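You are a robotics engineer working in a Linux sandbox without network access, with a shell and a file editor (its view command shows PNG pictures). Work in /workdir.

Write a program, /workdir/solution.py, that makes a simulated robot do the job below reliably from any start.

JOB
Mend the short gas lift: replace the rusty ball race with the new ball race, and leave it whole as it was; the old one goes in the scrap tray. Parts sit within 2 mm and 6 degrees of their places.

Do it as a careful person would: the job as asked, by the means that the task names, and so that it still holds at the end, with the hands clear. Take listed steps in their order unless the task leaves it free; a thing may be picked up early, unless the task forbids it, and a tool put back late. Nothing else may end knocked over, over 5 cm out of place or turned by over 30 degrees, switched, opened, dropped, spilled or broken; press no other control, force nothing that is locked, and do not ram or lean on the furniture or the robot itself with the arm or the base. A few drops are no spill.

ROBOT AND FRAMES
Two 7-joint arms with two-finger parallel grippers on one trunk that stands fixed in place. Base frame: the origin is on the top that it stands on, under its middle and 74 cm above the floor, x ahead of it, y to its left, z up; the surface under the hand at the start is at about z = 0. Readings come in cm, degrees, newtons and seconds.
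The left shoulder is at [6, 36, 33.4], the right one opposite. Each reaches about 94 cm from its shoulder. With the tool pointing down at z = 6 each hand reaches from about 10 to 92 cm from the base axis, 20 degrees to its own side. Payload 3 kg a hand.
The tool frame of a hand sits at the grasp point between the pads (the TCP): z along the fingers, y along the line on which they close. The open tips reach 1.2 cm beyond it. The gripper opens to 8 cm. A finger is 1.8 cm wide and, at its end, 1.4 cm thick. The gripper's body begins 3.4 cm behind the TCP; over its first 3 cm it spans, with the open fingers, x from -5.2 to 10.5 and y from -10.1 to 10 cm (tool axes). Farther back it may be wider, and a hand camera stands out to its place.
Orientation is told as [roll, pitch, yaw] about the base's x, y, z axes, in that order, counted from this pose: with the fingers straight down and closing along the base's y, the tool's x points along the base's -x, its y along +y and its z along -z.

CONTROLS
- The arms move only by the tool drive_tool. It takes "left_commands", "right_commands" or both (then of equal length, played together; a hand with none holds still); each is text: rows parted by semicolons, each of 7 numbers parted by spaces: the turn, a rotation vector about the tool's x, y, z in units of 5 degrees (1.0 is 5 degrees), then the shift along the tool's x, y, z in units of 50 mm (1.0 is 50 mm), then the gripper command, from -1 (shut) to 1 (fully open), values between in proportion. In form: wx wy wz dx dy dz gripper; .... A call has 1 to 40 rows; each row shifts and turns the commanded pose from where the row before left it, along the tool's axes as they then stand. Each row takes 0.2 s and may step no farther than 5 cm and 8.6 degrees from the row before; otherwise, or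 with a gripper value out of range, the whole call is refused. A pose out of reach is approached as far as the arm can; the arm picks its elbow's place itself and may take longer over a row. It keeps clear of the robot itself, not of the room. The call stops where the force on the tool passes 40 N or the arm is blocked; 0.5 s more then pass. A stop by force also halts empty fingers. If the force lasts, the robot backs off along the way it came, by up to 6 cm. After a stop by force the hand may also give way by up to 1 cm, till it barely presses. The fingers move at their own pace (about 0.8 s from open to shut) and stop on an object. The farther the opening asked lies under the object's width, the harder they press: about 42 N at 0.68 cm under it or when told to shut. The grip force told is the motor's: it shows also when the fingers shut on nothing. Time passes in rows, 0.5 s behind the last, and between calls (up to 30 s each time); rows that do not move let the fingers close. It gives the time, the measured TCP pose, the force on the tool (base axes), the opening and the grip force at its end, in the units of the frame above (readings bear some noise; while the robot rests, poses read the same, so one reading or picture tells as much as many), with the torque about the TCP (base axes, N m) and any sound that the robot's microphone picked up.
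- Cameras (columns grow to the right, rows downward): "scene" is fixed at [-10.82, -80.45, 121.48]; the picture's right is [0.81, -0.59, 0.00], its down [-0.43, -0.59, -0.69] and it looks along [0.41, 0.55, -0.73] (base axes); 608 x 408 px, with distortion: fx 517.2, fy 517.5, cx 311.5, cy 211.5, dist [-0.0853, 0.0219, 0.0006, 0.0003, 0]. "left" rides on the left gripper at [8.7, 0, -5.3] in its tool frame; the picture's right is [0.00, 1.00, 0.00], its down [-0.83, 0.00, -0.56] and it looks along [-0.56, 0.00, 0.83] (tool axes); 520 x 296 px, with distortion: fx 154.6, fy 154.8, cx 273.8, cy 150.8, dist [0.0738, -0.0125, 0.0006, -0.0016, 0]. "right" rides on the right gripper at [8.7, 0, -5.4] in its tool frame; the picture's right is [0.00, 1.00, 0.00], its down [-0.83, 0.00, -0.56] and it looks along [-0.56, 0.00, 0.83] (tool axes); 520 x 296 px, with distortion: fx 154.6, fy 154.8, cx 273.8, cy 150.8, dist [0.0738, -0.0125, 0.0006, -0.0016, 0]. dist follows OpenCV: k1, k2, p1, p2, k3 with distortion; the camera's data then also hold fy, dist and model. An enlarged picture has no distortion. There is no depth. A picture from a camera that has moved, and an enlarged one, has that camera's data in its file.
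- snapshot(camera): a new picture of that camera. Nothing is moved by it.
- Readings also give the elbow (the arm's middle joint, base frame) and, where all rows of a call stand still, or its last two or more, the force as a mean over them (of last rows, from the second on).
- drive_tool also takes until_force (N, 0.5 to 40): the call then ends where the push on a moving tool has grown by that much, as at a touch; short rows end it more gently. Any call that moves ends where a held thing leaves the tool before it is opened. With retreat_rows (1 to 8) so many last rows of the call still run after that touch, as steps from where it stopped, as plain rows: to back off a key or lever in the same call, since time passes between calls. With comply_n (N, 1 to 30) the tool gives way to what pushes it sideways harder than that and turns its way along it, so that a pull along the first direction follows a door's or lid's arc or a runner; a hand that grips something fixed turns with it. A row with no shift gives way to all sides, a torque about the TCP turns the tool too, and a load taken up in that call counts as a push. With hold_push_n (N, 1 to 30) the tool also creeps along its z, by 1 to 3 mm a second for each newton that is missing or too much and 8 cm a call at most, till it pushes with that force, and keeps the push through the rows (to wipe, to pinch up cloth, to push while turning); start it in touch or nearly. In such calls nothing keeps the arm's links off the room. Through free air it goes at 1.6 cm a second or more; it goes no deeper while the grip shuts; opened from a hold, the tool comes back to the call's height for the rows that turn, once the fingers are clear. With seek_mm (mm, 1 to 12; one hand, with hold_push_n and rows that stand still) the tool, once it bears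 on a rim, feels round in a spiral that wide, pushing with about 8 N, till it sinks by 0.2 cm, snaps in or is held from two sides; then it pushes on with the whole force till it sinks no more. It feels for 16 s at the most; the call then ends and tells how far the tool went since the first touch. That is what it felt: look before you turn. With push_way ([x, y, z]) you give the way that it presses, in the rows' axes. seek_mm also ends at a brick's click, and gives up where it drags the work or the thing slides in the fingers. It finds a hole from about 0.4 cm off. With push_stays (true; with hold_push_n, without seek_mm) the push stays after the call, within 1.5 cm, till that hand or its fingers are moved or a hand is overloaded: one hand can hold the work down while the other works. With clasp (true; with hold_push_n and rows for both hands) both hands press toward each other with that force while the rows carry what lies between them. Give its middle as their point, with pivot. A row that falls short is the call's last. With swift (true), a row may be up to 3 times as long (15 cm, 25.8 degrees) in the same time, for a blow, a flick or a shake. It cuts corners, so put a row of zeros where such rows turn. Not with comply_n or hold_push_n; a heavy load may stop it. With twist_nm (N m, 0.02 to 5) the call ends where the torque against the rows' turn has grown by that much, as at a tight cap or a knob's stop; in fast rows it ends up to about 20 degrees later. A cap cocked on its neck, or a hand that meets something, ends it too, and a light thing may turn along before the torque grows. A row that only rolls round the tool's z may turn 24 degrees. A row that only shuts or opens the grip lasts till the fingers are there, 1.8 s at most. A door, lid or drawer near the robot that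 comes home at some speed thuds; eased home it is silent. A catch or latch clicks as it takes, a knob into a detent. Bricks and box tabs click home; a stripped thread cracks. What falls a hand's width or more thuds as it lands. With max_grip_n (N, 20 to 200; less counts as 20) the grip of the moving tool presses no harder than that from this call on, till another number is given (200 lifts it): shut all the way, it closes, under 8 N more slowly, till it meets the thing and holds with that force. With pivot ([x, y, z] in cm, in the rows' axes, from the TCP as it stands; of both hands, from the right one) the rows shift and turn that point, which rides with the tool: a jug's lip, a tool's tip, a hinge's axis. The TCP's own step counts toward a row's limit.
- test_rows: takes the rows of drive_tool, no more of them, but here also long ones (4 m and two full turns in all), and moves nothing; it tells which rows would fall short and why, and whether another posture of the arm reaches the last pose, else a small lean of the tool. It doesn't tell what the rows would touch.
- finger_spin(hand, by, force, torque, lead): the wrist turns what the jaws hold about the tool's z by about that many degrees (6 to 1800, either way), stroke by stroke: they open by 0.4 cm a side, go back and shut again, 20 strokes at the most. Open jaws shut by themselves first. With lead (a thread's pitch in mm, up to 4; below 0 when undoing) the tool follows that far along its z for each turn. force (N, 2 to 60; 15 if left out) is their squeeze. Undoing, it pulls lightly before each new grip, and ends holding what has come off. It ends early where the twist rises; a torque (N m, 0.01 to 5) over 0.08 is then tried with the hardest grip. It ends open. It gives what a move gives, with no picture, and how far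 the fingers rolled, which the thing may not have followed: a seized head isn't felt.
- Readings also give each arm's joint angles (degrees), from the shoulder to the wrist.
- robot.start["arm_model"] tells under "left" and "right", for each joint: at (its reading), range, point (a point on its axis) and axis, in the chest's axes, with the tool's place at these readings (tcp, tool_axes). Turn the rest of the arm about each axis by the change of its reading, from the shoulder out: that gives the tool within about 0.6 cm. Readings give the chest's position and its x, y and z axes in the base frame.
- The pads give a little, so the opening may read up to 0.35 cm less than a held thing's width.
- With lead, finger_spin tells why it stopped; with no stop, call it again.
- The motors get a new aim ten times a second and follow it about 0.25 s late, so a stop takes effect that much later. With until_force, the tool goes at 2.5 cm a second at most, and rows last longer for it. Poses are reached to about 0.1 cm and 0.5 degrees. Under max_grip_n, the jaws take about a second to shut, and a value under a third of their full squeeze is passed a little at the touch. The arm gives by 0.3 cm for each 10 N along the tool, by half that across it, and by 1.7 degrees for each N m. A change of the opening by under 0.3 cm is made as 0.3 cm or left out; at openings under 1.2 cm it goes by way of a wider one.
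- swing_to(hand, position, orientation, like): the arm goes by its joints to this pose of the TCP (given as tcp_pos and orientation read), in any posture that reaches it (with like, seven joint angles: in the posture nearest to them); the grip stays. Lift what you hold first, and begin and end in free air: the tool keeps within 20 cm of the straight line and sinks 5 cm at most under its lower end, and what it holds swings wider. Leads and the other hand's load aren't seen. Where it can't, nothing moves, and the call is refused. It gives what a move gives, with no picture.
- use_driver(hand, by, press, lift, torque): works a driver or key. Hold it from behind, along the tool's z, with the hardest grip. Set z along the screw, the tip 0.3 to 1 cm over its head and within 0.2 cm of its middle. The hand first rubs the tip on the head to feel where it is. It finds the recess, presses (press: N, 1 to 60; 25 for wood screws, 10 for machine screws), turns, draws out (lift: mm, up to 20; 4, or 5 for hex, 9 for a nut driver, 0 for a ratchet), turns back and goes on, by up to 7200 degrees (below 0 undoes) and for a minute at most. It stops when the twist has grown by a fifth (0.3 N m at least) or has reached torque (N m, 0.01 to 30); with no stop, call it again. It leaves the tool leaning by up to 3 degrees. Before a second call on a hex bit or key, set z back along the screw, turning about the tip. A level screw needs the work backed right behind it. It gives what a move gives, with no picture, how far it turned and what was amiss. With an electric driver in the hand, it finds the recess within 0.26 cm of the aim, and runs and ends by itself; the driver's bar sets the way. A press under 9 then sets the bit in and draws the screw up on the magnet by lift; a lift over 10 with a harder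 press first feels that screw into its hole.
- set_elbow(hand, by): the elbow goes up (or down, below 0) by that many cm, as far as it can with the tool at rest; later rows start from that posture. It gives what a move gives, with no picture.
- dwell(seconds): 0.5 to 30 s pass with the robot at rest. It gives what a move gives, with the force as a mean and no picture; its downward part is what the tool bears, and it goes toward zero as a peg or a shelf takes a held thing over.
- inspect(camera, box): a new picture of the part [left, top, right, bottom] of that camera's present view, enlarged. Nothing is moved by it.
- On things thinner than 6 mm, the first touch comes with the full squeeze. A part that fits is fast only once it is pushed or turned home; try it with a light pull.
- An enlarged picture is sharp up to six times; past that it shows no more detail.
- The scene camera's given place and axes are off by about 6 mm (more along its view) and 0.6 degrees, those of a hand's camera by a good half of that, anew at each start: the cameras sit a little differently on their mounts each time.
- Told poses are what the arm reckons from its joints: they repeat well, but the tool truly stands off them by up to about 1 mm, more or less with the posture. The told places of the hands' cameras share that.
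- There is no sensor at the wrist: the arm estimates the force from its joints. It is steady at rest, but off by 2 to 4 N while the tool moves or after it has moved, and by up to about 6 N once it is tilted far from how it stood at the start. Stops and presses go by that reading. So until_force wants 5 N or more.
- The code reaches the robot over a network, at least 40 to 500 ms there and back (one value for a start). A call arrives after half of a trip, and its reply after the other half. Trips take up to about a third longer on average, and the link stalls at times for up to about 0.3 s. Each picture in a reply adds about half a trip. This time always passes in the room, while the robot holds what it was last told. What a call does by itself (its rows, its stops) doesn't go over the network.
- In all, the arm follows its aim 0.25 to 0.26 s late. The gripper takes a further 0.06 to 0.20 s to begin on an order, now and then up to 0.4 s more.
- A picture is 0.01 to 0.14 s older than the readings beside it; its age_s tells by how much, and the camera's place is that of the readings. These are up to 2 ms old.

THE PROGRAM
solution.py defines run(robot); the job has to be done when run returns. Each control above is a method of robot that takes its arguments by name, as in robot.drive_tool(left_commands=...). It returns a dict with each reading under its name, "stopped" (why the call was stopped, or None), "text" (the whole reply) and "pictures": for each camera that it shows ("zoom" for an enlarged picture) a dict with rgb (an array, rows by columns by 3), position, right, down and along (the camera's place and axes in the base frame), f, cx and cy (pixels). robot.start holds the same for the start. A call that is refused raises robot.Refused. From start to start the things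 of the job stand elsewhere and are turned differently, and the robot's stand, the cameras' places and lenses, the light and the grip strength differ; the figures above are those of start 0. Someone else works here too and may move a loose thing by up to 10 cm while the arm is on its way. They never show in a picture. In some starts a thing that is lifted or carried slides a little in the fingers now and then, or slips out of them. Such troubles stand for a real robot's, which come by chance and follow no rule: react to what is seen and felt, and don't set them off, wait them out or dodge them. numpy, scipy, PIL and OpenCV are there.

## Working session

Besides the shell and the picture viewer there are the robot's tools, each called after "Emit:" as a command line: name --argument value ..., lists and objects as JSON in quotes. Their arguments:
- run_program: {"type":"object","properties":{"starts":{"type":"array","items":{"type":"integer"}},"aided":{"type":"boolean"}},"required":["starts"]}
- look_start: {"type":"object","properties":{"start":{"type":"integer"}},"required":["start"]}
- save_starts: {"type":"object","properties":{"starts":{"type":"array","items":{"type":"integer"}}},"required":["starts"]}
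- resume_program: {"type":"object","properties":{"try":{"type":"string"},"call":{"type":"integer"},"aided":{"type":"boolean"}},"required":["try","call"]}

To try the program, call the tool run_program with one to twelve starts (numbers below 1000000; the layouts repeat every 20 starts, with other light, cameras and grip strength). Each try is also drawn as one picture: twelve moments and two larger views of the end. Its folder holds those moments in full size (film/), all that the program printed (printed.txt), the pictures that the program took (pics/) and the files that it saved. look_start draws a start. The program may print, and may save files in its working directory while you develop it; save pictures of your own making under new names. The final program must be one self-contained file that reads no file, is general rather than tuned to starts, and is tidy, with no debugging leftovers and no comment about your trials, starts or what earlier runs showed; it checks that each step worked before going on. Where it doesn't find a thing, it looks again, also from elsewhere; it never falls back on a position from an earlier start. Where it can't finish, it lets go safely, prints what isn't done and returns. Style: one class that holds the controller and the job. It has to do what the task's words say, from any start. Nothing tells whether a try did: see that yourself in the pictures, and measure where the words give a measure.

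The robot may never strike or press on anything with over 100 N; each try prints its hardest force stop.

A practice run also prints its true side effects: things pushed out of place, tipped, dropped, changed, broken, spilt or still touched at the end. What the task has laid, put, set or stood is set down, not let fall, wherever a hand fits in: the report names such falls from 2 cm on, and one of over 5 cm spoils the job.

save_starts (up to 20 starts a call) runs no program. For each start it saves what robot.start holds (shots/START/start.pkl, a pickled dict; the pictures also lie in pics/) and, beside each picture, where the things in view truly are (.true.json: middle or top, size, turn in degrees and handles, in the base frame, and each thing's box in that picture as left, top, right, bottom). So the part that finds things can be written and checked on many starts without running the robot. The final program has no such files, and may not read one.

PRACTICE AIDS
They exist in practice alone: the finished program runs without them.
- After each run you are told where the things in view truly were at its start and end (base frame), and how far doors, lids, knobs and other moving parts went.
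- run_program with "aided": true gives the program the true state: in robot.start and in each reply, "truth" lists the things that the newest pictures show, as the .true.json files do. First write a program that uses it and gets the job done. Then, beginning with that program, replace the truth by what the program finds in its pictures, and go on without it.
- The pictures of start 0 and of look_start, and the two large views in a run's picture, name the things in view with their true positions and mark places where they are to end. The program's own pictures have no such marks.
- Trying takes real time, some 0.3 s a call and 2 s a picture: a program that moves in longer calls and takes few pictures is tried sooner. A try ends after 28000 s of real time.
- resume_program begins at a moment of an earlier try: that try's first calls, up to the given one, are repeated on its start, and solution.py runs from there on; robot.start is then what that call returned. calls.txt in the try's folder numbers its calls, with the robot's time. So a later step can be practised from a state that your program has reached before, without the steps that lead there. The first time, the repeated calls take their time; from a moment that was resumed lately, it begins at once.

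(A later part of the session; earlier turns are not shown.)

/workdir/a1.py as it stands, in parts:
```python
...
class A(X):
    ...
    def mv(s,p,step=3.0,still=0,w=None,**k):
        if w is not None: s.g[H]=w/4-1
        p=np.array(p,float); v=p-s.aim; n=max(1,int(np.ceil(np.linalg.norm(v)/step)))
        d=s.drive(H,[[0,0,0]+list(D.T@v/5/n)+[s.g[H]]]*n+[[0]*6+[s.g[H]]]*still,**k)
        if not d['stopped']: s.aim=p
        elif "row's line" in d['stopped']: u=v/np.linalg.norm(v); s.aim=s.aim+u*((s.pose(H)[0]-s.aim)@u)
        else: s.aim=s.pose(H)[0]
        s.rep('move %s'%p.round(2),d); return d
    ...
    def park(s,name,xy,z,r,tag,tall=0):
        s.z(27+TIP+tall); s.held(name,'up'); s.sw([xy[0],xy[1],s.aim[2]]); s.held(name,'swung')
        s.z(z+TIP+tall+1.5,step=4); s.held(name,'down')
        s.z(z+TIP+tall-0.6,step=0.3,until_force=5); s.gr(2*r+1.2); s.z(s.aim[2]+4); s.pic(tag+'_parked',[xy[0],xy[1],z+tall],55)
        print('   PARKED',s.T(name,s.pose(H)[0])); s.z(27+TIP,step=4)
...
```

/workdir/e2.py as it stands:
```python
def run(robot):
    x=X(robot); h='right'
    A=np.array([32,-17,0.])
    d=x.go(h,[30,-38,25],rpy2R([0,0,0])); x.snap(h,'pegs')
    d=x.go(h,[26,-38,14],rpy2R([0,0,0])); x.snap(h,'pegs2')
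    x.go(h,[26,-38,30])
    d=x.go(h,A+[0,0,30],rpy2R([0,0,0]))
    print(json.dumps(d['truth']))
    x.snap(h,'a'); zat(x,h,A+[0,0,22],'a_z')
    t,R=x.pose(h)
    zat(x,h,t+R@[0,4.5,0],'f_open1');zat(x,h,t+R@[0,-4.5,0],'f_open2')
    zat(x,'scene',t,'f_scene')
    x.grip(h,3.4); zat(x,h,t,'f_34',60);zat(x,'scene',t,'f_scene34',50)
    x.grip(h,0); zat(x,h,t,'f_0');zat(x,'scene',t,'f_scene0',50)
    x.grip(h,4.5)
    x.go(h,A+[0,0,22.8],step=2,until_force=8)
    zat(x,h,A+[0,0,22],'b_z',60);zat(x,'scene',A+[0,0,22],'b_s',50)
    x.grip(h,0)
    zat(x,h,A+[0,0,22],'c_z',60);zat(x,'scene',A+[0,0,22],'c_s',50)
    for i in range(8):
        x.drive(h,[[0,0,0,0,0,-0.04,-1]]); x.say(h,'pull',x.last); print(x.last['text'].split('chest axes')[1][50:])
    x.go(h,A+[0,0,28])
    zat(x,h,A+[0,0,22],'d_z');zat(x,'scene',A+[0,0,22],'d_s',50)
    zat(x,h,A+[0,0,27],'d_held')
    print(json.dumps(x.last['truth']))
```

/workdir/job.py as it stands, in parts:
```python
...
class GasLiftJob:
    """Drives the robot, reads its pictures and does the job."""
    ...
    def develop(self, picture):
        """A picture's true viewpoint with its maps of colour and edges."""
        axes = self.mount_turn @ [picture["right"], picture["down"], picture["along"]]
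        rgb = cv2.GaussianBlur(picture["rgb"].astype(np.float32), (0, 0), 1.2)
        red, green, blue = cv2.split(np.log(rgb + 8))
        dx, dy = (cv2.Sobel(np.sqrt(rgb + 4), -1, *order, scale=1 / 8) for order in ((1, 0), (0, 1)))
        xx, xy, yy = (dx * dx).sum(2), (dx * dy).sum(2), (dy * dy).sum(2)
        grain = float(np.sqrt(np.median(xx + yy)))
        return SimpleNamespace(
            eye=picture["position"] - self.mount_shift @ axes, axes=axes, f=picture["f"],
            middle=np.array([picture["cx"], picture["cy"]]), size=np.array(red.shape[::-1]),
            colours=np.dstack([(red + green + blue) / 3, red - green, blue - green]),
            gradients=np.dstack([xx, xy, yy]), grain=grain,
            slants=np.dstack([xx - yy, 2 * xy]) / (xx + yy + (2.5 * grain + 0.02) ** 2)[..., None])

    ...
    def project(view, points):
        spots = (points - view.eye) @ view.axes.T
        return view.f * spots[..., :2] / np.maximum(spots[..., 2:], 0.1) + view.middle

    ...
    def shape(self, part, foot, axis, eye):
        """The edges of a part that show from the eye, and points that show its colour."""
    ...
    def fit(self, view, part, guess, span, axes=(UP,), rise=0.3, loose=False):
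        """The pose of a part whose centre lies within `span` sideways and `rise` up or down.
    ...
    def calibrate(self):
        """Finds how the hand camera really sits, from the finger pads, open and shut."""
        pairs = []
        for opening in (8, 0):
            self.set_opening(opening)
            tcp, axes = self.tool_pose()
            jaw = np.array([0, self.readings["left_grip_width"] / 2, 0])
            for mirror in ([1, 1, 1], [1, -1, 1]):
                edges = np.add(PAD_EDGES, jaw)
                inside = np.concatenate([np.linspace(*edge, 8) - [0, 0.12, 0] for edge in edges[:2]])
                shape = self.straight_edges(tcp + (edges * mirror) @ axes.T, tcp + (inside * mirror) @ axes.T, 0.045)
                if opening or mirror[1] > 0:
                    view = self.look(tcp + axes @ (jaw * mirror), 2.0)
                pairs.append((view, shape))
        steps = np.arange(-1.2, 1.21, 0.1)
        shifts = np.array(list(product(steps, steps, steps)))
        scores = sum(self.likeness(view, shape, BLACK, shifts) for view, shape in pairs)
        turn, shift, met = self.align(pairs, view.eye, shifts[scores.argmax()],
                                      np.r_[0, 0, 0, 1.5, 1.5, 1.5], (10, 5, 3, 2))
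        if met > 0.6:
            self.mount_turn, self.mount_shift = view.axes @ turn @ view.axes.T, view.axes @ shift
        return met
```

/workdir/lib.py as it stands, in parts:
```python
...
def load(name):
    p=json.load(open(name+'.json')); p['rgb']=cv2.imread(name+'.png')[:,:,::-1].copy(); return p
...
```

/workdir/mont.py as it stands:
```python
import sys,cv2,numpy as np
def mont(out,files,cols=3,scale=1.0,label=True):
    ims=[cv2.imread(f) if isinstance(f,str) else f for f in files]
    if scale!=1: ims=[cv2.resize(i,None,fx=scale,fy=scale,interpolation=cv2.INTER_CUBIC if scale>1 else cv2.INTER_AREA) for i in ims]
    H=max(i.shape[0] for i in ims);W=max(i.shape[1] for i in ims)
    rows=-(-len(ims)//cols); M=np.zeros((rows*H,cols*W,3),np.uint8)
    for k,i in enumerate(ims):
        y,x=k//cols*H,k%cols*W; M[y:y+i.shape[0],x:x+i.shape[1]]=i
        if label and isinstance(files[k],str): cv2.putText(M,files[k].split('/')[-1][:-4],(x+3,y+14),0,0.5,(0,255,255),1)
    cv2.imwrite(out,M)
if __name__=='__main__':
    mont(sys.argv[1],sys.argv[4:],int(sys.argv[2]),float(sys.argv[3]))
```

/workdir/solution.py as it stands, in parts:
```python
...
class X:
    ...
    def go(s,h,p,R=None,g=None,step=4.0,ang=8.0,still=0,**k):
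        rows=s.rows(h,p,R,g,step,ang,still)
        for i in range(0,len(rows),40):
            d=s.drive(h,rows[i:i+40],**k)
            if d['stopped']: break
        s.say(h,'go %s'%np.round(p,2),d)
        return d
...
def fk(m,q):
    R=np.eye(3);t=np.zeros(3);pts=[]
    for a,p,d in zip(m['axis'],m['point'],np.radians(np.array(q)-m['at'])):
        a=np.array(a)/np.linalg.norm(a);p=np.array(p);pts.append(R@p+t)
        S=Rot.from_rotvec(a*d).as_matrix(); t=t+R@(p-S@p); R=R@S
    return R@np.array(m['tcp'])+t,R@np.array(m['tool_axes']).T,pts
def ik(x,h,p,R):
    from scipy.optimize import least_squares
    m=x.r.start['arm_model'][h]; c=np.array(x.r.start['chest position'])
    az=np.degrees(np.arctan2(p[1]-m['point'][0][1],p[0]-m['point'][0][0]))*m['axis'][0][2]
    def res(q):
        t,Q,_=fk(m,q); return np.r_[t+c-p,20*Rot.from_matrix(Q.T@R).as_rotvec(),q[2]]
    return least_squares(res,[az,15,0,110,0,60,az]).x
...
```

```bash
cd /workdir && cat > off.py <<'EOF'
"""Offline harness: serves stored pictures to the job's perception."""
import glob,pickle,sys,time,numpy as np,cv2
import job as J
from lib import load
RUNS=sorted(glob.glob('runs/012_*')+glob.glob('runs/010_*'))
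class Fake:
    Refused=RuntimeError
    def __init__(s,d): s.start=pickle.load(open('shots/%d/start.pkl'%(int(d.split('start')[1])%20),'rb')); s.queue=[]
    def state(s,p): return {'left_tcp_pos':p['tcp'],'left_orientation':p['ori'],'left_grip_width':p['w'],'stopped':None}
    def drive_tool(s,**k): return s.state(s.queue[0])
    def inspect(s,**k):
        p=s.queue.pop(0); return dict(s.state(p),pictures={'zoom':p})
def pic(d,tag):
    f=glob.glob(d+'/*_%s.png'%tag)
    if not f: return None
    p=load(f[0][:-4])
    for k in ('position','right','down','along'): p[k]=np.array(p[k])
    return p
def make(d):
    r=Fake(d); j=J.GasLiftJob(r); r.queue=[pic(d,t) for t in ('fo1','fo2','fs')]; met=j.calibrate(); return j,met
def truth(p,name,near=None):
    c=sorted([t for t in p['truth'] if t['name']==name],key=lambda t:np.linalg.norm(np.array(t['centre'])-(p['tcp'] if near is None else near)))
    return c[0] if c else None
def draw(j,view,p,pts,scale=1.5):
    im=cv2.resize(p['rgb'][:,:,::-1].copy(),None,fx=scale,fy=scale,interpolation=cv2.INTER_CUBIC)
    for u in j.project(view,pts): cv2.circle(im,tuple(np.round((u+0.5)*scale-0.5).astype(int).tolist()),1,(0,255,0),-1)
    return im
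if __name__=='__main__':
    M=pickle.load(open('mounts.pkl','rb')); out={}
    for d in RUNS:
        t=time.time(); j,met=make(d); p=pic(d,'fs'); v=j.develop(p); out[d]=(j.mount_turn,j.mount_shift)
        print(d,round(met,2),((v.eye-p['position'])@J.DOWNWARD).round(2),(M[d][:3]+[.26,0,-.19]).round(2),J.Rotation.from_matrix(j.mount_turn).as_rotvec(degrees=True).round(2),M[d][3:].round(2),'%.1fs'%(time.time()-t))
    pickle.dump(out,open('mounts2.pkl','wb'))
EOF
python3 off.py
```

```text
runs/010_start0 0.57 [0. 0. 0.] [-0.01  0.24  0.73] [0. 0. 0.] [-0.15  0.32  0.14] 0.6s
runs/010_start1 0.69 [0.17 0.3  0.39] [0.16 0.29 0.39] [-0.2  -0.03  0.07] [-0.2  -0.05  0.07] 0.6s
runs/010_start14 0.79 [-0.17  0.12  0.39] [-0.18  0.12  0.39] [ 0.24 -0.07 -0.01] [ 0.22 -0.08 -0.  ] 0.6s
runs/012_start10 0.78 [-0.06 -0.12 -0.22] [-0.06 -0.12 -0.21] [ 0.6   0.24 -0.06] [ 0.59  0.22 -0.06] 0.6s
runs/012_start11 0.9 [ 0.11  0.03 -0.06] [ 0.1   0.03 -0.06] [ 0.19 -0.26  0.67] [ 0.17 -0.27  0.67] 0.6s
runs/012_start12 0.83 [ 0.36 -0.01 -0.16] [ 0.35 -0.01 -0.16] [ 0.67 -0.25  0.47] [ 0.61 -0.25  0.47] 0.6s
runs/012_start13 0.86 [-0.19 -0.23 -0.02] [-0.19 -0.22 -0.02] [ 0.1  -0.24  0.15] [ 0.11 -0.23  0.15] 0.6s
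runs/012_start2 0.83 [ 0.68 -0.13 -0.83] [ 0.68 -0.13 -0.82] [-0.14 -0.21 -0.07] [-0.11 -0.22 -0.07] 0.5s
runs/012_start3 0.8 [-0.09 -0.13  0.22] [-0.1  -0.13  0.21] [ 0.19 -0.21  0.42] [ 0.14 -0.21  0.42] 0.6s
runs/012_start4 0.76 [0.08 0.24 0.18] [0.08 0.24 0.18] [ 0.89  0.1  -0.36] [ 0.88  0.09 -0.35] 0.6s
runs/012_start5 0.95 [ 0.45 -0.18 -0.09] [ 0.44 -0.19 -0.1 ] [ 0.65  0.16 -0.02] [ 0.59  0.14 -0.01] 0.6s
runs/012_start6 0.86 [ 0.45  0.39 -0.6 ] [ 0.44  0.39 -0.61] [ 0.6   0.51 -0.19] [ 0.54  0.5  -0.19] 0.6s
runs/012_start7 0.86 [-0.38 -0.03  0.46] [-0.38 -0.03  0.47] [0.05 0.28 0.28] [0.06 0.28 0.27] 0.6s
runs/012_start8 0.95 [ 0.17  0.28 -0.17] [ 0.16  0.29 -0.18] [ 0.48 -0.02  0.26] [ 0.41 -0.01  0.25] 0.6s
runs/012_start9 0.66 [0.36 0.15 0.4 ] [0.36 0.15 0.4 ] [ 0.29 -0.16  0.14] [ 0.29 -0.17  0.15] 0.6s
```

```bash
cd /workdir && sed -i 's/if met > 0.6:/if met > 0.5:/' job.py && python3 off.py >/dev/null && cat > t8.py <<'EOF'
from off import *
from mont import mont
M=pickle.load(open('mounts2.pkl','rb'))
P={'cap':('retaining cap',J.CAP),'end':('end washer',J.END_WASHER),'nyl':('nylon washer',J.NYLON_WASHER),'thr':('thrust washer',J.UPPER_WASHER),'old':('rusty ball race',J.OLD_RACE),'new':('new ball race',J.NEW_RACE),'tub':('outer tube',J.TUBE)}
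rng=np.random.default_rng(0); jobs={}
for d in RUNS:
    j=J.GasLiftJob(Fake(d)); j.mount_turn,j.mount_shift=M[d]; jobs[d]=j
bad=[]
for tag in sys.argv[1:]:
    name,part=P[tag[:3]]; E=[]; t0=time.time()
    for d in RUNS:
        p=pic(d,tag); j=jobs[d]
        if not p: continue
        t=truth(p,name)
        if not t: continue
        v=j.develop(p); c=np.array(t['centre']); c[2]=(np.mean(t['foot_top_z'])+c[2])/2
        held=tag.endswith(('held','hover'))
        f=j.fit(v,part,c+rng.uniform(-1,1,3)*[.5,.5,.2],1.0,loose=held); e=f.centre-c
        E.append(np.r_[e,np.degrees(np.arccos(f.axis[2])),f.met,f.coloured,f.score])
        if np.abs(e).max()>0.2: print('   bad',d,tag,E[-1].round(2),t['tilt']); bad.append(draw(j,v,p,j.shape(part,f.foot,f.axis,v.eye).points,1))
    E=np.array(E); print('%-12s'%tag,len(E),'med',np.median(E,0).round(2),'sd',E[:,:4].std(0).round(2),'min',E[:,4:].min(0).round(2),'%.2fs'%((time.time()-t0)/len(E)))
if bad: mont('v/bad.png',bad[:16],4,0.9)
EOF
python3 t8.py cap_pre cap_held cap_parked capb_pre cap_hover cap_fitted end_pre end_held end_parked end_hover end_fitted nyl_pre nyl_held nyl_parked nyl_hover tube_pre tube_parked tubec_pre tube_hover tube_fitted thr_pre thr_parked thrb_pre thr_hover thr_fitted old_pre old_held old_parked new_pre new_hover new_fitted thr_far new_far
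```

```text
cap_pre      15 med [ 0.06  0.02 -0.08  0.    0.88  1.    0.76] sd [0.04 0.04 0.03 0.  ] min [0.82 0.97 0.68] 0.08s
cap_held     15 med [ 0.07  0.01 -0.05  0.43  0.76  1.    0.68] sd [0.05 0.04 0.03 0.28] min [0.54 0.86 0.45] 0.15s
cap_parked   15 med [-0.    0.02 -0.02  0.    0.98  1.    0.82] sd [0.05 0.06 0.02 0.  ] min [0.9 1.  0.7] 0.08s
capb_pre     9 med [-0.01  0.04 -0.02  0.    1.    1.    0.77] sd [0.03 0.05 0.02 0.  ] min [0.91 1.   0.69] 0.08s
   bad runs/010_start0 cap_hover [ 0.2   0.09 -0.15  1.61  0.44  0.78  0.31] 0
   bad runs/012_start7 cap_hover [ 0.37 -0.03 -0.33  0.39  0.4   0.94  0.42] 0
cap_hover    9 med [ 0.13 -0.01 -0.07  0.56  0.61  0.97  0.51] sd [0.11 0.04 0.09 0.43] min [0.4  0.78 0.31] 0.13s
cap_fitted   9 med [ 0.06 -0.02 -0.07  0.    0.89  1.    0.74] sd [0.05 0.02 0.04 0.  ] min [0.84 0.97 0.69] 0.09s
end_pre      15 med [ 0.01  0.01 -0.05  0.    0.8   0.86  0.46] sd [0.04 0.04 0.03 0.  ] min [0.78 0.86 0.37] 0.10s
end_held     15 med [ 0.04  0.01 -0.03  0.33  0.79  1.    0.58] sd [0.05 0.04 0.04 0.19] min [0.7  1.   0.51] 0.17s
end_parked   15 med [-0.02 -0.    0.02  0.    0.96  1.    0.77] sd [0.06 0.07 0.03 0.  ] min [0.92 1.   0.68] 0.09s
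end_hover    9 med [ 0.08  0.02 -0.06  0.32  0.77  1.    0.54] sd [0.03 0.03 0.04 0.18] min [0.66 0.97 0.49] 0.15s
end_fitted   9 med [ 0.02  0.01 -0.04  0.    0.77  0.86  0.47] sd [0.06 0.02 0.04 0.  ] min [0.74 0.86 0.38] 0.09s
nyl_pre      15 med [-0.02 -0.01  0.01  0.    0.8   1.    0.63] sd [0.05 0.04 0.04 0.  ] min [0.75 1.   0.61] 0.11s
nyl_held     15 med [ 0.05  0.01 -0.03  0.25  0.77  1.    0.53] sd [0.05 0.04 0.03 0.11] min [0.7  1.   0.44] 0.18s
nyl_parked   15 med [ 0.01  0.   -0.01  0.    0.96  1.    0.78] sd [0.05 0.06 0.03 0.  ] min [0.92 1.   0.68] 0.08s
nyl_hover    9 med [ 0.02  0.01 -0.04  0.2   0.74  1.    0.46] sd [0.04 0.02 0.02 0.09] min [0.61 1.   0.45] 0.15s
tube_pre     15 med [ 0.01  0.05 -0.06  0.    0.37  0.44  0.14] sd [0.04 0.05 0.03 0.  ] min [0.33 0.42 0.12] 0.09s
   bad runs/012_start6 tube_parked [ 0.09  0.27 -0.1   0.    0.23  0.78  0.27] 4
tube_parked  14 med [ 0.03  0.01 -0.03  0.    0.46  0.72  0.35] sd [0.04 0.07 0.03 0.  ] min [0.23 0.72 0.27] 0.10s
tubec_pre    10 med [ 0.02 -0.   -0.03  0.    0.49  0.47  0.2 ] sd [0.04 0.03 0.02 0.  ] min [0.45 0.47 0.16] 0.09s
   bad runs/010_start0 tube_hover [0.18 0.   0.47 2.05 0.26 0.61 0.14] 0
   bad runs/012_start5 tube_hover [0.05 0.01 0.36 0.92 0.24 0.5  0.14] 0
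tube_hover   9 med [0.01 0.02 0.09 0.76 0.26 0.53 0.14] sd [0.08 0.04 0.19 0.67] min [0.22 0.47 0.11] 0.17s
tube_fitted  9 med [ 0.02  0.   -0.08  0.    0.46  0.53  0.21] sd [0.06 0.06 0.03 0.  ] min [0.4  0.47 0.18] 0.08s
thr_pre      8 med [0.   0.   0.   0.   0.78 1.   0.48] sd [0.05 0.03 0.02 0.  ] min [0.74 1.   0.45] 0.10s
thr_parked   8 med [-0.03 -0.02  0.02  0.    0.83  1.    0.66] sd [0.02 0.04 0.03 0.  ] min [0.79 1.   0.62] 0.09s
   bad runs/012_start9 thrb_pre [-1.05 -0.53 -0.32  0.    0.    0.    0.  ] 0
thrb_pre     11 med [-0.03  0.    0.    0.    0.89  1.    0.66] sd [0.3  0.16 0.1  0.  ] min [0. 0. 0.] 0.10s
thr_hover    10 med [ 0.04  0.02 -0.04  0.3   0.77  1.    0.51] sd [0.05 0.03 0.02 0.2 ] min [0.69 1.   0.45] 0.12s
   bad runs/012_start9 thr_fitted [0.   0.04 0.33 0.   0.73 0.28 0.15] 0
thr_fitted   10 med [ 0.02 -0.   -0.    0.    0.78  1.    0.44] sd [0.04 0.04 0.1  0.  ] min [0.73 0.28 0.15] 0.08s
old_pre      14 med [-0.02 -0.   -0.02  0.    0.6   0.83  0.34] sd [0.05 0.03 0.04 0.  ] min [0.49 0.81 0.31] 0.10s
   bad runs/010_start0 old_held [ 0.2   0.05 -0.15  0.36  0.75  0.94  0.59] 0
   bad runs/012_start10 old_held [ 0.22  0.06 -0.1   0.51  0.74  0.94  0.59] 0
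   bad runs/012_start2 old_held [ 0.27  0.03 -0.17  0.34  0.82  0.97  0.65] 0
old_held     14 med [ 0.11  0.01 -0.11  0.43  0.79  0.94  0.58] sd [0.06 0.04 0.03 0.19] min [0.72 0.89 0.53] 0.18s
old_parked   14 med [ 0.02 -0.   -0.04  0.    0.89  1.    0.69] sd [0.05 0.04 0.03 0.  ] min [0.86 1.   0.58] 0.09s
new_pre      14 med [ 0.02  0.01 -0.07  0.    0.9   0.72  0.55] sd [0.04 0.04 0.03 0.  ] min [0.85 0.67 0.51] 0.10s
new_hover    14 med [ 0.1  -0.   -0.08  0.35  0.76  0.72  0.42] sd [0.05 0.03 0.03 0.2 ] min [0.64 0.5  0.32] 0.13s
new_fitted   14 med [ 0.06 -0.03 -0.09  0.    0.73  0.62  0.34] sd [0.05 0.04 0.04 0.  ] min [0.69 0.53 0.31] 0.08s
   bad runs/012_start11 thr_far [-0.22 -0.04  0.07  0.    1.    1.    0.51] 0
   bad runs/012_start13 thr_far [-1.03 -0.69  0.1   0.    0.41  1.    0.26] 0
   bad runs/012_start2 thr_far [-0.3   0.03  0.27  0.    0.97  1.    0.48] 0
   bad runs/012_start4 thr_far [-0.09 -0.19  0.25  0.    0.96  1.    0.44] 0
   bad runs/012_start7 thr_far [-0.13 -0.07  0.22  0.    0.93  1.    0.48] 0
   bad runs/012_start9 thr_far [-0.24 -0.09  0.13  0.    0.98  1.    0.43] 0
thr_far      9 med [-0.13 -0.08  0.13  0.    0.97  1.    0.44] sd [0.32 0.2  0.13 0.  ] min [0.41 1.   0.26] 0.04s
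   bad runs/012_start2 new_far [-0.28 -0.    0.25  0.    0.9   0.17  0.1 ] 0
   bad runs/012_start3 new_far [-0.09  0.    0.26  0.    0.91  1.    0.4 ] 0
   bad runs/012_start7 new_far [-0.22 -0.01  0.27  0.    0.9   0.58  0.27] 0
   bad runs/012_start9 new_far [-0.22 -0.04 -0.05  0.    0.88  0.64  0.29] 0
new_far      11 med [-0.1  -0.04  0.04  0.    0.91  0.64  0.28] sd [0.1  0.06 0.11 0.  ] min [0.88 0.17 0.07] 0.03s
```

```bash
cd /workdir && cp job.py job0.py && T="cap_pre cap_held capb_pre end_pre end_held endb_pre nyl_pre nyl_held nylb_pre tube_pre tubec_pre thr_pre thr_hover old_pre old_held new_pre new_hover new_fitted" && sed -i 's/cv2.Sobel(np.sqrt(rgb + 4), -1, \*order, scale=1 \/ 8)/cv2.Sobel(rgb, -1, *order, scale=1 \/ 160)/' job.py && python3 off.py | cut -c1-50 | head -3 && python3 t8.py $T | grep -v bad
```

```text
runs/010_start0 0.6 [-0.01  0.24  0.73] [-0.01  0.
runs/010_start1 0.69 [0.16 0.3  0.39] [0.16 0.29 0
runs/010_start14 0.81 [-0.18  0.12  0.39] [-0.18  
cap_pre      15 med [ 0.05  0.02 -0.06  0.    0.94  1.    0.74] sd [0.04 0.04 0.02 0.  ] min [0.87 0.97 0.67] 0.09s
cap_held     15 med [ 0.05  0.01 -0.04  0.34  0.76  1.    0.65] sd [0.05 0.04 0.04 0.27] min [0.54 0.86 0.42] 0.15s
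capb_pre     9 med [-0.    0.04 -0.03  0.    1.    1.    0.75] sd [0.03 0.05 0.02 0.  ] min [0.95 1.   0.66] 0.08s
end_pre      15 med [ 0.02  0.01 -0.06  0.    0.82  0.86  0.48] sd [0.04 0.04 0.03 0.  ] min [0.79 0.86 0.38] 0.10s
end_held     15 med [ 0.03  0.01 -0.03  0.28  0.79  1.    0.58] sd [0.05 0.04 0.04 0.16] min [0.7  1.   0.51] 0.17s
endb_pre     9 med [0.   0.01 0.01 0.   0.99 1.   0.69] sd [0.04 0.05 0.03 0.  ] min [0.98 1.   0.65] 0.10s
nyl_pre      15 med [ 0.   -0.01 -0.02  0.    0.81  1.    0.65] sd [0.05 0.04 0.04 0.  ] min [0.77 1.   0.59] 0.10s
nyl_held     15 med [ 0.05  0.01 -0.03  0.23  0.76  1.    0.54] sd [0.05 0.04 0.03 0.09] min [0.7  1.   0.46] 0.16s
nylb_pre     9 med [-0.02  0.02 -0.03  0.    0.98  1.    0.73] sd [0.04 0.04 0.02 0.  ] min [0.83 1.   0.67] 0.11s
tube_pre     15 med [-0.    0.05 -0.05  0.    0.36  0.44  0.14] sd [0.04 0.05 0.03 0.  ] min [0.32 0.42 0.12] 0.10s
tubec_pre    10 med [ 0.01 -0.   -0.02  0.    0.5   0.47  0.19] sd [0.04 0.03 0.02 0.  ] min [0.45 0.47 0.16] 0.09s
thr_pre      8 med [ 0.01  0.   -0.    0.    0.79  1.    0.49] sd [0.05 0.03 0.02 0.  ] min [0.75 1.   0.46] 0.09s
thr_hover    10 med [ 0.03  0.02 -0.03  0.26  0.77  1.    0.51] sd [0.05 0.03 0.02 0.15] min [0.7  1.   0.44] 0.12s
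old_pre      14 med [-0.05 -0.   -0.    0.    0.57  0.83  0.31] sd [0.06 0.03 0.12 0.  ] min [0.51 0.81 0.29] 0.10s
old_held     14 med [ 0.07  0.01 -0.08  0.36  0.77  0.94  0.54] sd [0.06 0.04 0.03 0.18] min [0.71 0.89 0.5 ] 0.16s
new_pre      14 med [ 0.02  0.01 -0.06  0.    0.92  0.72  0.54] sd [0.04 0.04 0.03 0.  ] min [0.9  0.67 0.5 ] 0.09s
new_hover    14 med [ 0.07 -0.   -0.07  0.35  0.76  0.71  0.41] sd [0.05 0.03 0.03 0.21] min [0.64 0.5  0.3 ] 0.14s
new_fitted   14 med [ 0.04 -0.03 -0.06  0.    0.74  0.64  0.32] sd [0.05 0.04 0.04 0.  ] min [0.58 0.56 0.29] 0.08s
```

```bash
cd /workdir && for r in 019_start13 020_start6 012_start3; do echo $r; grep -B7 -A6 "push" runs/$r/printed.txt | cut -c1-170 | head -24; done; cat e11.py | head -40
```

```text
019_start13
020_start6
012_start3
t=362.0 swing [ 32.  -22.   28.2] [32.06, -21.98, 28.22] [0.1, 0.0, -0.1] F [-0.5, -1.1, 0.3] w 2.32 34.0 
   HELD swung retaining cap [ 0.04 -0.02 -0.72] 0 w 2.32 thr [20.0]
t=364.3 move [ 32.  -22.   24.8] [32.0, -22.06, 24.81] [0.1, 0.0, -0.1] F [-0.1, -1.3, 0.9] w 2.32 34.2 
   HELD hover retaining cap [ 0.1  -0.04 -0.71] 0 w 2.32 thr [20.0]
t=367.4 move [ 32.   -22.    22.31] [31.96, -22.03, 23.36] [0.1, 0.0, -0.1] F [-0.2, -1.6, -0.7] w 2.32 33.6 stopped in row 8 (left hand): TOUCH
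   STALL
t=369.3 move [ 32.   -22.    22.31] [32.01, -22.01, 22.83] [0.1, 0.0, -0.1] F [0.8, -1.8, 1.7] w 2.32 34.0 stopped in row 4 (left hand): TOUCH
t=371.4 push 14 [32.01, -22.02, 22.81] [-0.1, -0.1, -0.1] F [-1.3, 3.4, 14.0] w 2.32 34.2 
t=373.5 push 20 [31.95, -21.99, 22.69] [-0.1, -0.1, -0.1] F [-2.3, 6.3, 20.3] w 2.32 34.1  heard: snap
   HELD pressed retaining cap [ 0.05 -0.01 -0.69] 0 w 2.32 thr [20.0]
t=375.3 move [ 32.   -22.    22.83] [31.94, -21.98, 22.68] [-0.1, -0.1, -0.1] F [1.4, -2.1, 0.6] w 3.63 0.0 
t=376.5 move [ 32.   -22.    25.83] [32.02, -22.04, 24.69] [-0.1, -0.1, -0.1] F [-0.1, -1.7, -0.1] w 3.63 0.0 
t=377.6 move [ 32.   -22.    24.69] [31.94, -21.99, 24.66] [-0.1, -0.1, -0.1] F [0.2, -2.1, -0.2] w 3.63 0.1 
t=378.7 move [ 32.   -22.    24.69] [31.94, -22.0, 24.65] [-0.1, -0.1, -0.1] F [0.3, -2.1, -0.1] w 3.63 0.0 
t=379.8 move [ 32.  -22.   25.5] [31.95, -21.96, 25.55] [-0.1, -0.1, -0.1] F [1.3, -1.0, -2.6] w 3.63 0.1 
H='left'; D=rpy2R([0,0,0])
def run(robot):
    x=X(robot); x.g[H]=6.2/4-1
    def look(tag):
        x.snap(H); t=x.pose(H)[0]
        print('   ',tag,'t=%.1f'%x.last['time'],x.last[H+'_grip_width'],x.last[H+'_grip_force'],[((np.array(q['centre'])-t).round(2).tolist(),q['tilt']) for q in x.last['truth'] if q['name']=='outer tube'])
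        return x.last[H+'_grip_width']>3
    step(x,H,[0,0,-2.1],3); x.grip(H,0); look('g')
    step(x,H,[0,0,2],2); look('l'); step(x,H,[0,0,25],9); look('u')
    for i in range(8):
        p=[32,-22,35] if i%2==0 else [50,31,35]
        q=ik(x,H,np.array(p,float),D)
        d=x.upd(robot.swing_to(hand=H,position=p,orientation=[0,0,0],like=q.tolist())); print(d['stopped'])
        if not look('s%d'%i): break
```

```bash
cd /workdir && python3 - <<'EOF'
s=open('job.py').read()
head=s[:s.index('class GasLiftJob')]
EOF
cat > job.py <<'EOF'
"""Mends the short gas lift by swapping its rusty ball race for the new one.

The left hand takes the lift apart from the top, parks the parts on the kit's board,
puts the rusty race in the scrap tray and builds the lift up again on the new race.
Things are found by fitting their known outlines to the hand camera's pictures.
Lengths are in cm, angles in degrees and forces in newtons.
"""

from collections import namedtuple
from itertools import product
from types import SimpleNamespace

import cv2
import numpy as np
from scipy.optimize import least_squares
from scipy.spatial.transform import Rotation

UP = np.array([0.0, 0.0, 1.0])
DOWNWARD = np.diag([-1.0, 1.0, -1.0])  # the tool's axes, as columns, with the fingers down
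TIP = 1.2  # from the TCP to the fingertips
ROW_TIME = 0.2
RIGHT_HAND_REST = (28.0, -68.0, 45.0)
LOOKOUTS = np.array([(26, -8), (26, -28), (28, 12), (44, -22), (44, -2), (44, 16), (42, 32),
                     (17, -18), (17, 0), (56, 28)], float)
LOOKOUT_HEIGHT = 44.0
CELL = 0.5  # of the map of the bench
BENCH = np.stack(np.meshgrid(np.arange(0, 80, CELL), np.arange(-80, 80, CELL), indexing="ij"), -1)
HAND_BODY = np.array(list(product(np.linspace(-5.2, 10.5, 9), np.linspace(-10.1, 10.1, 11), (-3.4, -7))))

# Edges of a finger pad as the hand camera sees them: tool axes, y counted from the jaw's face.
PAD_EDGES = (((1.09, 0.81, -0.59), (1.09, 0.81, 0.61)),
             ((0.99, 0.68, -0.69), (-0.47, 0.68, -0.69)),
             ((-0.57, 0.08, -0.69), (-0.57, 0.6, -0.69)))

# Colours: lowest and highest log brightness, log red over green and log blue over green.
RED = ((3.5, 0.45, -0.35), (5.0, 1.4, 0.15))
BLUE = ((3.6, -0.9, 0.1), (5.6, -0.12, 0.7))
RUST = ((3.2, 0.17, -0.6), (4.8, 0.62, -0.15))
BRASS = ((4.2, -0.05, -0.7), (5.3, 0.2, -0.3))
PALE = ((4.1, -0.16, -0.3), (5.6, 0.12, 0.1))
BLACK = ((2.0, -0.2, -0.3), (4.45, 0.15, 0.2))
SLATE = ((3.0, -0.2, -0.15), (4.9, 0.08, 0.3))
WOOD = ((4.5, 0.0, -0.5), (5.6, 0.25, -0.18))

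# profile: (radius, height) corners from foot to top; hole: radius of the hole in its top;
# seat: height of its foot over the rod's tip when it is in place;
# grip: height of the fingertips over its foot when it is taken off the rod.
Part = namedtuple("Part", "name profile hole colour seat grip")
RACE_PROFILE = ((1.25, 0.075), (1.25, 0.425))
LOWER_WASHER = Part("lower thrust washer", ((1.25, 0), (1.25, 0.3)), 0.45, PALE, -3.2, 0.09)
OLD_RACE = Part("rusty ball race", RACE_PROFILE, 0.45, RUST, -2.9, 0.15)
NEW_RACE = Part("new ball race", RACE_PROFILE, 0.45, BLUE, -2.9, 0.15)
UPPER_WASHER = LOWER_WASHER._replace(name="upper thrust washer", seat=-2.4)
TUBE = Part("outer tube", ((2.5, 0), (2.48, 6), (2.32, 9.7), (2.15, 10)), 0.47, BLACK, -11.8, 7.9)
NYLON_WASHER = Part("nylon washer", ((1.7, 0), (1.7, 0.3)), 0.45, PALE, -1.8, 0.06)
END_WASHER = Part("end washer", ((1.4, 0), (1.4, 0.4)), 0.45, BRASS, -1.5, 0.12)
CAP = Part("retaining cap", ((1.2, 0), (1.2, 1.37), (1.07, 1.5)), 0, RED, -1.03, 0.2)
TRAY = Part("scrap tray", ((6, 0), (6, 2.5)), 0, SLATE, None, None)
TRAY_WIDTH = 9.0
TRAY_FLOOR = 0.4
LIFT_HEIGHT = 21.4  # from the board to the rod's tip
OVER_RACE = [UPPER_WASHER, TUBE, NYLON_WASHER, END_WASHER, CAP]
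WORN = [LOWER_WASHER, OLD_RACE] + OVER_RACE
MENDED = [LOWER_WASHER, NEW_RACE] + OVER_RACE


class GasLiftJob:
    """Drives the robot, reads its pictures and does the job."""

    def __init__(self, robot):
        self.robot = robot
        self.readings = dict(robot.start)
        self.aim, self.aim_axes = self.tool_pose()
        self.opening = 8.0
        self.mount_turn, self.mount_shift = np.eye(3), np.zeros(3)
        self.rod_tip = None
        self.rod_sightings = []
        self.places = {}  # the last seen pose of each thing that is off the rod
        self.held = None
        self.floor = self.relief = None  # heights of the bench, bare and with what stands on it

    # ------------------------------------------------------------------ arm

    def call(self, control, **arguments):
        reply = getattr(self.robot, control)(**arguments)
        self.readings.update(reply)
        return reply

    @staticmethod
    def pose_in(readings):
        turn = Rotation.from_euler("xyz", readings["left_orientation"], degrees=True)
        return np.array(readings["left_tcp_pos"], float), turn.as_matrix() @ DOWNWARD

    def tool_pose(self):
        return self.pose_in(self.readings)

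    def drive(self, rows, **options):
        """Plays rows, each a turn and a shift in the tool's axes."""
        grip = self.opening / 4 - 1
        text = ";".join(" ".join(f"{value:.5f}" for value in (*np.divide(row, 5), grip))
                        for row in rows)
        reply = self.call("drive_tool", left_commands=text, **options)
        if reply["stopped"]:
            self.aim, self.aim_axes = self.tool_pose()
        return reply

    def move(self, position, speed=8.0, guard=None):
        """Moves in a straight line; False if a push of `guard` or anything else stopped it."""
        options = {"until_force": guard} if guard else {}
        start, axes = self.aim, self.aim_axes
        way = position - start
        count = int(np.linalg.norm(way) / (speed * ROW_TIME)) + 1
        for done in range(0, count, 40):
            rows = [np.r_[0, 0, 0, way @ axes / count]] * min(40, count - done)
            stopped = self.drive(rows, **options)["stopped"]
            if stopped and "row's line" in stopped:
                self.aim = start + way * ((self.aim - start) @ way) / (way @ way)
                self.aim_axes = axes
            if stopped:
                return False
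        self.aim = start + way
        return True

    def move_to_height(self, height, **options):
        return self.move(np.r_[self.aim[:2], height], **options)

    def set_opening(self, opening):
        self.opening = opening
        self.drive([np.zeros(6)])

    def arm_pose(self, hand, angles):
        """The TCP, the tool's axes and each joint's point and axis at these joint angles."""
        model = self.robot.start["arm_model"][hand]
        turn = np.array(self.robot.start["chest axes"]).T
        shift = np.array(self.robot.start["chest position"])
        changes = np.subtract(angles, model["at"])[:, None] * model["axis"]
        steps = Rotation.from_rotvec(changes, degrees=True).as_matrix()
        joints = []
        for step, point, axis in zip(steps, model["point"], model["axis"]):
            joints.append((turn @ point + shift, turn @ axis))
            shift = shift + turn @ (point - step @ point)
            turn = turn @ step
        return turn @ model["tcp"] + shift, turn @ np.array(model["tool_axes"]).T, joints

    def posture(self, position, axes, hand="left"):
        """Elbow-up joint angles for a pose, or None if it is out of reach."""
        def error(angles):
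            tcp, tool, _ = self.arm_pose(hand, angles)
            twist = Rotation.from_matrix(tool.T @ axes).as_rotvec()
            return np.r_[tcp - position, 20 * twist, 0.01 * angles[2]]

        model = self.robot.start["arm_model"][hand]
        low, high = (np.array(model["range"]) + [6, -6]).T
        reach = np.subtract(position, model["point"][0])
        heading = -np.degrees(np.arctan2(reach[1], reach[0]))
        roll = heading + np.degrees(np.arctan2(-axes[0, 1], axes[1, 1]))
        middle = (low[6] + high[6]) / 2
        guess = [heading, 15, 0, 110, 0, 70, (roll - middle + 180) % 360 - 180 + middle]
        fit = least_squares(error, np.clip(guess, low + 1, high - 1), bounds=(low, high), max_nfev=30)
        return fit.x if np.linalg.norm(fit.fun[:6]) < 0.3 else None

    def swing(self, position, axes=DOWNWARD, hand="left"):
        """Goes by the joints to a pose in free air; False if it did not get there."""
        angles = self.posture(position, axes, hand)
        if angles is None:
            return False
        orientation = Rotation.from_matrix(axes @ DOWNWARD).as_euler("xyz", degrees=True)
        try:
            reply = self.call("swing_to", hand=hand, position=[float(value) for value in position],
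                              orientation=orientation.tolist(), like=angles.tolist())
        except self.robot.Refused:
            return False
        if reply["stopped"]:
            self.aim, self.aim_axes = self.tool_pose()
        elif hand == "left":
            self.aim, self.aim_axes = np.array(position, float), axes
        return not reply["stopped"]

    def travel_height(self, axes):
        """The TCP's height at which the hand passes over the lift, turning to `axes` on the way."""
        hanging = TIP + (self.held.grip if self.held else 0)
        turning = np.abs(axes - self.aim_axes).max() > 0.2 or axes[2, 2] > -0.95
        return self.rod_tip[2] + 3 + hanging + 10 * turning

    def travel(self, point, axes=DOWNWARD):
        """Rises and goes over a point; False if it did not get there."""
        height = self.travel_height(axes)
        if self.aim[2] < height - 0.5:
            slowly = min(self.aim[2] + 2, height)
            if not (self.move_to_height(slowly, speed=5) and self.move_to_height(height, speed=15)):
                return False
        target = np.r_[point[:2], height]
        there = np.allclose(target, self.aim, atol=0.25) and np.allclose(axes, self.aim_axes)
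        return there or self.swing(target, axes)

    # ------------------------------------------------------------- pictures

    def look(self, centre=None, radius=None):
        """An enlarged picture of a ball of space, or else of all that the hand camera sees."""
        lens = self.robot.start["pictures"]["left"]
        size = np.array(lens["rgb"].shape[1::-1])
        low, high = np.zeros(2), size
        if centre is not None:
            spot = self.in_camera(centre)
            middle = lens["f"] * spot[:2] / spot[2] + [lens["cx"], lens["cy"]]
            half = max(lens["f"] * radius * np.linalg.norm(spot) / spot[2] ** 2, 24)
            low, high = np.clip(middle - half, 0, size - 48), np.clip(middle + half, 48, size)
        box = [int(value) for value in (*low, *high)]
        return self.develop(self.call("inspect", camera="left", box=box)["pictures"]["zoom"])

    def in_camera(self, point):
        """A point in the hand camera's axes, as the hand stands now."""
        lens = self.robot.start["pictures"]["left"]
        (tcp, axes), (first_tcp, first_axes) = self.tool_pose(), self.pose_in(self.robot.start)
        sight = first_tcp + first_axes @ axes.T @ (point - tcp) - lens["position"]
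        return self.mount_turn @ [lens["right"], lens["down"], lens["along"]] @ sight + self.mount_shift

    def develop(self, picture):
        """A picture's true viewpoint with its maps of colour and edges."""
        axes = self.mount_turn @ [picture["right"], picture["down"], picture["along"]]
        rgb = cv2.GaussianBlur(picture["rgb"].astype(np.float32), (0, 0), 1.2)
        red, green, blue = cv2.split(np.log(rgb + 8))
        dx, dy = (cv2.Sobel(rgb, -1, *order, scale=1 / 160) for order in ((1, 0), (0, 1)))
        xx, xy, yy = (dx * dx).sum(2), (dx * dy).sum(2), (dy * dy).sum(2)
        grain = float(np.sqrt(np.median(xx + yy)))
        slants = np.dstack([xx - yy, 2 * xy]) / (xx + yy + (2.5 * grain + 0.02) ** 2)[..., None]
        return SimpleNamespace(
            eye=picture["position"] - self.mount_shift @ axes, axes=axes, f=picture["f"],
            middle=np.array([picture["cx"], picture["cy"]]), size=np.array(red.shape[::-1]),
            colours=np.dstack([(red + green + blue) / 3, red - green, blue - green]),
            gradients=np.dstack([xx, xy, yy]), grain=grain, slants=cv2.GaussianBlur(slants, (0, 0), 2))

    @staticmethod
    def project(view, points):
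        spots = (points - view.eye) @ view.axes.T
        return view.f * spots[..., :2] / np.maximum(spots[..., 2:], 0.1) + view.middle

    def in_frame(self, view, points):
        pixels = self.project(view, points)
        return np.all((pixels > 2) & (pixels < view.size - 3), axis=-1)

    @staticmethod
    def sample(image, pixels):
        """An image's values at a table of pixels; zero outside it."""
        return cv2.remap(image, pixels.astype(np.float32), None, cv2.INTER_LINEAR)

    @staticmethod
    def is_colour(colours, colour):
        return np.all((colours >= colour[0]) & (colours <= colour[1]), axis=-1)

    # --------------------------------------------------------------- shapes

    @staticmethod
    def straight_edges(edges, spacing):
        """Points and tangents along straight edges, which are given by their ends."""
        points, tangents = [], []
        for start, end in np.array(edges, float):
            length = np.linalg.norm(end - start)
            points.append(np.linspace(start, end, int(length / spacing) + 1))
            tangents.append(np.tile((end - start) / length, (len(points[-1]), 1)))
        return np.concatenate(points), np.concatenate(tangents)

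    @staticmethod
    def height(part):
        return part.profile[0][1] + part.profile[-1][1]

    @staticmethod
    def width(part):
        return 2 * part.profile[0][0]

    def tray_outline(self, centre, lengthwise):
        """The tray's rim, without its round corners, and points inside it."""
        half = np.array([self.width(TRAY) * lengthwise, TRAY_WIDTH * np.cross(UP, lengthwise)]) / 2
        rim = [((-0.8, side), (0.8, side)) for side in (1, -1)]
        rim += [((side, -0.8), (side, 0.8)) for side in (1, -1)]
        inside = np.array(list(product((-0.7, -0.2, 0.2, 0.7), (-0.6, -0.4, 0.4, 0.6))))
        top = centre + self.height(TRAY) / 2 * UP
        return *self.straight_edges(top + np.array(rim) @ half, 0.4), centre + inside @ half

    def round_outline(self, part, centre, axis, eye):
        """The edges of a round part that show from the eye, and points inside it."""
        first = np.cross(axis, np.eye(3)[np.abs(axis).argmin()])
        first /= np.linalg.norm(first)
        angles = np.linspace(0, 2 * np.pi, 60, endpoint=False)[:, None]
        out = np.cos(angles) * first + np.sin(angles) * np.cross(axis, first)
        around = np.cross(axis, out)
        foot = centre - self.height(part) / 2 * axis
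        (radius, bottom), (_, top) = part.profile[0], part.profile[-1]
        corners = np.array([(0, bottom), *part.profile, (0, top)], float)
        rings = foot + corners[:, :1, None] * out + corners[:, 1:, None] * axis
        steps = np.diff(corners, axis=0)
        facing = [((rise * out - widening * axis) * (eye - ring)).sum(1)
                  for (widening, rise), ring in zip(steps, rings)]
        edges = []
        for index in range(1, len(steps)):
            below, above = facing[index - 1] > 0, facing[index] > 0
            square = abs(steps[index - 1] @ steps[index]) < 0.1
            shows = (below ^ above) | (below & square & (index in (1, len(steps) - 1)))
            edges.append((rings[index][shows], around[shows]))
            if steps[index, 1] > 0.5:
                for k in np.nonzero(above != np.roll(above, 1))[0]:
                    share = facing[index][k] / (facing[index][k] - facing[index][k - 1])
                    ends = (1 - share) * rings[index:index + 2, k] + share * rings[index:index + 2, k - 1]
                    edges.append(self.straight_edges([ends], radius / 9))
        if part.hole and facing[-1][0] > 0:
            edges.append((foot + top * axis + part.hole * out[::3], around[::3]))
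        levels = (0.2, 0.5, 0.9) if top > radius else (1, 1, 1)
        inside = [foot + level * top * axis + share * radius * out[::5]
                  for level, share in zip(levels, (0.5, 0.85, 0.7))]
        return *(np.concatenate(column) for column in zip(*edges)), np.concatenate(inside)

    def shape(self, view, points, tangents, inside):
        """What a picture can show of an outline, with the normals of its edges in the picture."""
        shown = self.in_frame(view, points)
        along = self.project(view, points + 0.01 * tangents) - self.project(view, points)
        normals = along[:, ::-1] * [-1, 1] / (np.linalg.norm(along, axis=1, keepdims=True) + 1e-12)
        return SimpleNamespace(view=view, points=points[shown], normals=normals[shown],
                               inside=inside[self.in_frame(view, inside)])

    def shape_of(self, view, part, centre, axis):
        if part is TRAY:
            return self.shape(view, *self.tray_outline(centre, axis))
        return self.shape(view, *self.round_outline(part, centre, axis, view.eye))

    # -------------------------------------------------------------- fitting

    def likeness(self, shape, colour, shifts):
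        """How well a picture's colours and edges agree with a shape at each of many shifts."""
        view, scores = shape.view, np.zeros(len(shifts))
        if len(shape.points) < 20 or len(shape.inside) < 4:
            return scores
        coloured = self.is_colour(view.colours, colour).astype(np.float32)
        nx, ny = shape.normals.T
        slants = np.stack([nx * nx - ny * ny, 2 * nx * ny], 1)
        for batch in np.array_split(np.arange(len(shifts)), len(shifts) // 4000 + 1):
            share = self.sample(coloured, self.project(view, shape.inside + shifts[batch, None])).mean(1)
            batch, share = batch[share > 0.25], share[share > 0.25]
            if len(batch):
                seen = self.sample(view.slants, self.project(view, shape.points + shifts[batch, None]))
                scores[batch] = share * (seen * slants).sum(2).mean(1)
        return scores

    def nearest_edges(self, shape, pixels, reach):
        """The best edge within reach across the shape at each pixel, and how clear it is."""
        offsets = np.arange(-reach - 1, reach + 1.01, 0.5)
        across = pixels[:, None] + offsets[:, None] * shape.normals[:, None]
        xx, xy, yy = cv2.split(self.sample(shape.view.gradients, across))
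        nx, ny = shape.normals[:, :1], shape.normals[:, 1:]
        power = np.maximum(xx * nx * nx + 2 * xy * nx * ny + yy * ny * ny, 0)
        strength, offsets = np.sqrt(power), offsets[1:-1]
        before, here, after = strength[:, :-2], strength[:, 1:-1], strength[:, 2:]
        is_edge = (here >= before) & (here > after) & (power > 0.8 * (xx + yy))[:, 1:-1]
        clarity = is_edge * here / (here + 4 * shape.view.grain + 0.05) * np.exp(-(offsets / reach) ** 2 / 2)
        best = np.arange(len(pixels)), clarity.argmax(1)
        summit = 0.25 * (before - after)[best] / np.minimum((before - 2 * here + after)[best], -1e-9)
        offset = offsets[best[1]] + np.clip(summit, -0.5, 0.5)
        return pixels + offset[:, None] * shape.normals, clarity[best]

    def align(self, shapes, pivot, shift, stiffness, reaches=(6, 3, 2)):
        """Shifts and turns shapes together onto the edges in their pictures.

        Gives the turn about the pivot, the shift and the share of the edges that were met.
        """
        def pixels(shape, change):
            turn = Rotation.from_rotvec(change[3:], degrees=True)
            return self.project(shape.view, pivot + turn.apply(shape.points - pivot) + change[:3])

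        def misses(change):
            return np.concatenate([((pixels(shape, change) - edges) * shape.normals).sum(1)
                                   for shape, (edges, _) in zip(shapes, seen)])

        def error(change):
            miss = np.sqrt(clarity) * misses(change) * 3 / reach
            softened = np.sign(miss) * np.sqrt(np.log1p(miss * miss)) * reach / 3
            return np.r_[softened, stiffness * (change - start)]

        change = start = np.r_[shift, 0, 0, 0]
        for reach in reaches:
            seen = [self.nearest_edges(shape, pixels(shape, change), reach) for shape in shapes]
            clarity = np.concatenate([clear for _, clear in seen])
            change = least_squares(error, change, max_nfev=25).x
        met = np.mean((np.abs(misses(change)) < 1.2) & (clarity > 0.2))
        return Rotation.from_rotvec(change[3:], degrees=True).as_matrix(), change[:3], met

    def match(self, view, part, guesses, span, rise):
        """The best (score, centre, axis) within `span` sideways and `rise` upward of the guesses."""
        matches = []
        for centre, axis in guesses:
            sight = centre - view.eye
            step = 2.5 * np.linalg.norm(sight) / view.f
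            sizes = (step, step, 2 * step * abs(sight[2]) / self.width(part))
            steps = [size * np.arange(-int(extent / size + 0.5), int(extent / size + 0.5) + 1)
                     for extent, size in zip((*np.broadcast_to(span, 2), rise), sizes)]
            shifts = np.stack(np.meshgrid(*steps), -1).reshape(-1, 3) @ [(1, 0, 0), (0, 1, 0), sight / sight[2]]
            scores = self.likeness(self.shape_of(view, part, centre, axis), part.colour, shifts)
            matches.append((scores.max(), centre + shifts[scores.argmax()], axis))
        return max(matches, key=lambda match: match[0])

    def fit(self, view, part, guesses, span, rise, loose=False):
        """The pose of a part near one of the guesses, or None; a loose part's axis is fitted too."""
        score, centre, axis = self.match(view, part, guesses, span, rise)
        shape = self.shape_of(view, part, centre, axis)
        if score < 0.1 or len(shape.points) < 20 or len(shape.inside) < 4:
            return None
        stiffness = np.r_[0, 0, 1 / rise, [0.3 if loose else 100] * 3]
        turn, shift, met = self.align([shape], centre, np.zeros(3), stiffness)
        inside = self.project(view, centre + shift + (shape.inside - centre) @ turn.T)
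        coloured = self.is_colour(self.sample(view.colours, inside[None]), part.colour).mean()
        pose = SimpleNamespace(centre=centre + shift, axis=turn @ axis, score=score, met=met, coloured=coloured)
        in_range = min(abs(pose.centre[2] - guess[2]) for guess, _ in guesses) < rise + 0.2
        return pose if met > 0.45 and coloured > 0.45 and in_range else None

    def examine(self, part, guesses, span, rise, loose=False):
        """Fits a part in a new picture of it."""
        radius = np.hypot(self.width(part), self.height(part)) / 2 + span
        return self.fit(self.look(guesses[0][0], radius), part, guesses, span, rise, loose)

    def calibrate(self):
        """Finds how the hand camera really sits from the finger pads, open and shut."""
        shapes = []
        for opening in (0, 8):
            self.set_opening(opening)
            tcp, axes = self.tool_pose()
            jaw = np.array([0, self.readings["left_grip_width"] / 2, 0])
            edges = np.add(PAD_EDGES, jaw)
            inside = np.concatenate([np.linspace(*edge, 8) - [0, 0.12, 0] for edge in edges[:2]])
            for side in (axes, axes * [1, -1, 1]):
                view = self.look(tcp + side @ (jaw + [0.4, 0.4, 0]), 2.2)
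                outline = self.straight_edges(tcp + edges @ side.T, 0.045)
                shapes.append(self.shape(view, *outline, tcp + inside @ side.T))
        shifts = np.array(list(product(np.arange(-1.2, 1.21, 0.1), repeat=3)))
        scores = sum(self.likeness(shape, BLACK, shifts) for shape in shapes)
        turn, shift, met = self.align(shapes, view.eye, shifts[scores.argmax()],
                                      np.r_[0, 0, 0, 1.5, 1.5, 1.5], (10, 5, 3, 2))
        if met > 0.55:
            self.mount_turn, self.mount_shift = view.axes @ turn @ view.axes.T, view.axes @ shift
        return met > 0.55

    # -------------------------------------------------------------- finding

    @staticmethod
    def headings(step, turn=360):
        """Level directions, those nearest to straight ahead first."""
        angles = np.radians(sorted(np.arange(-turn / 2, turn / 2, step), key=abs))
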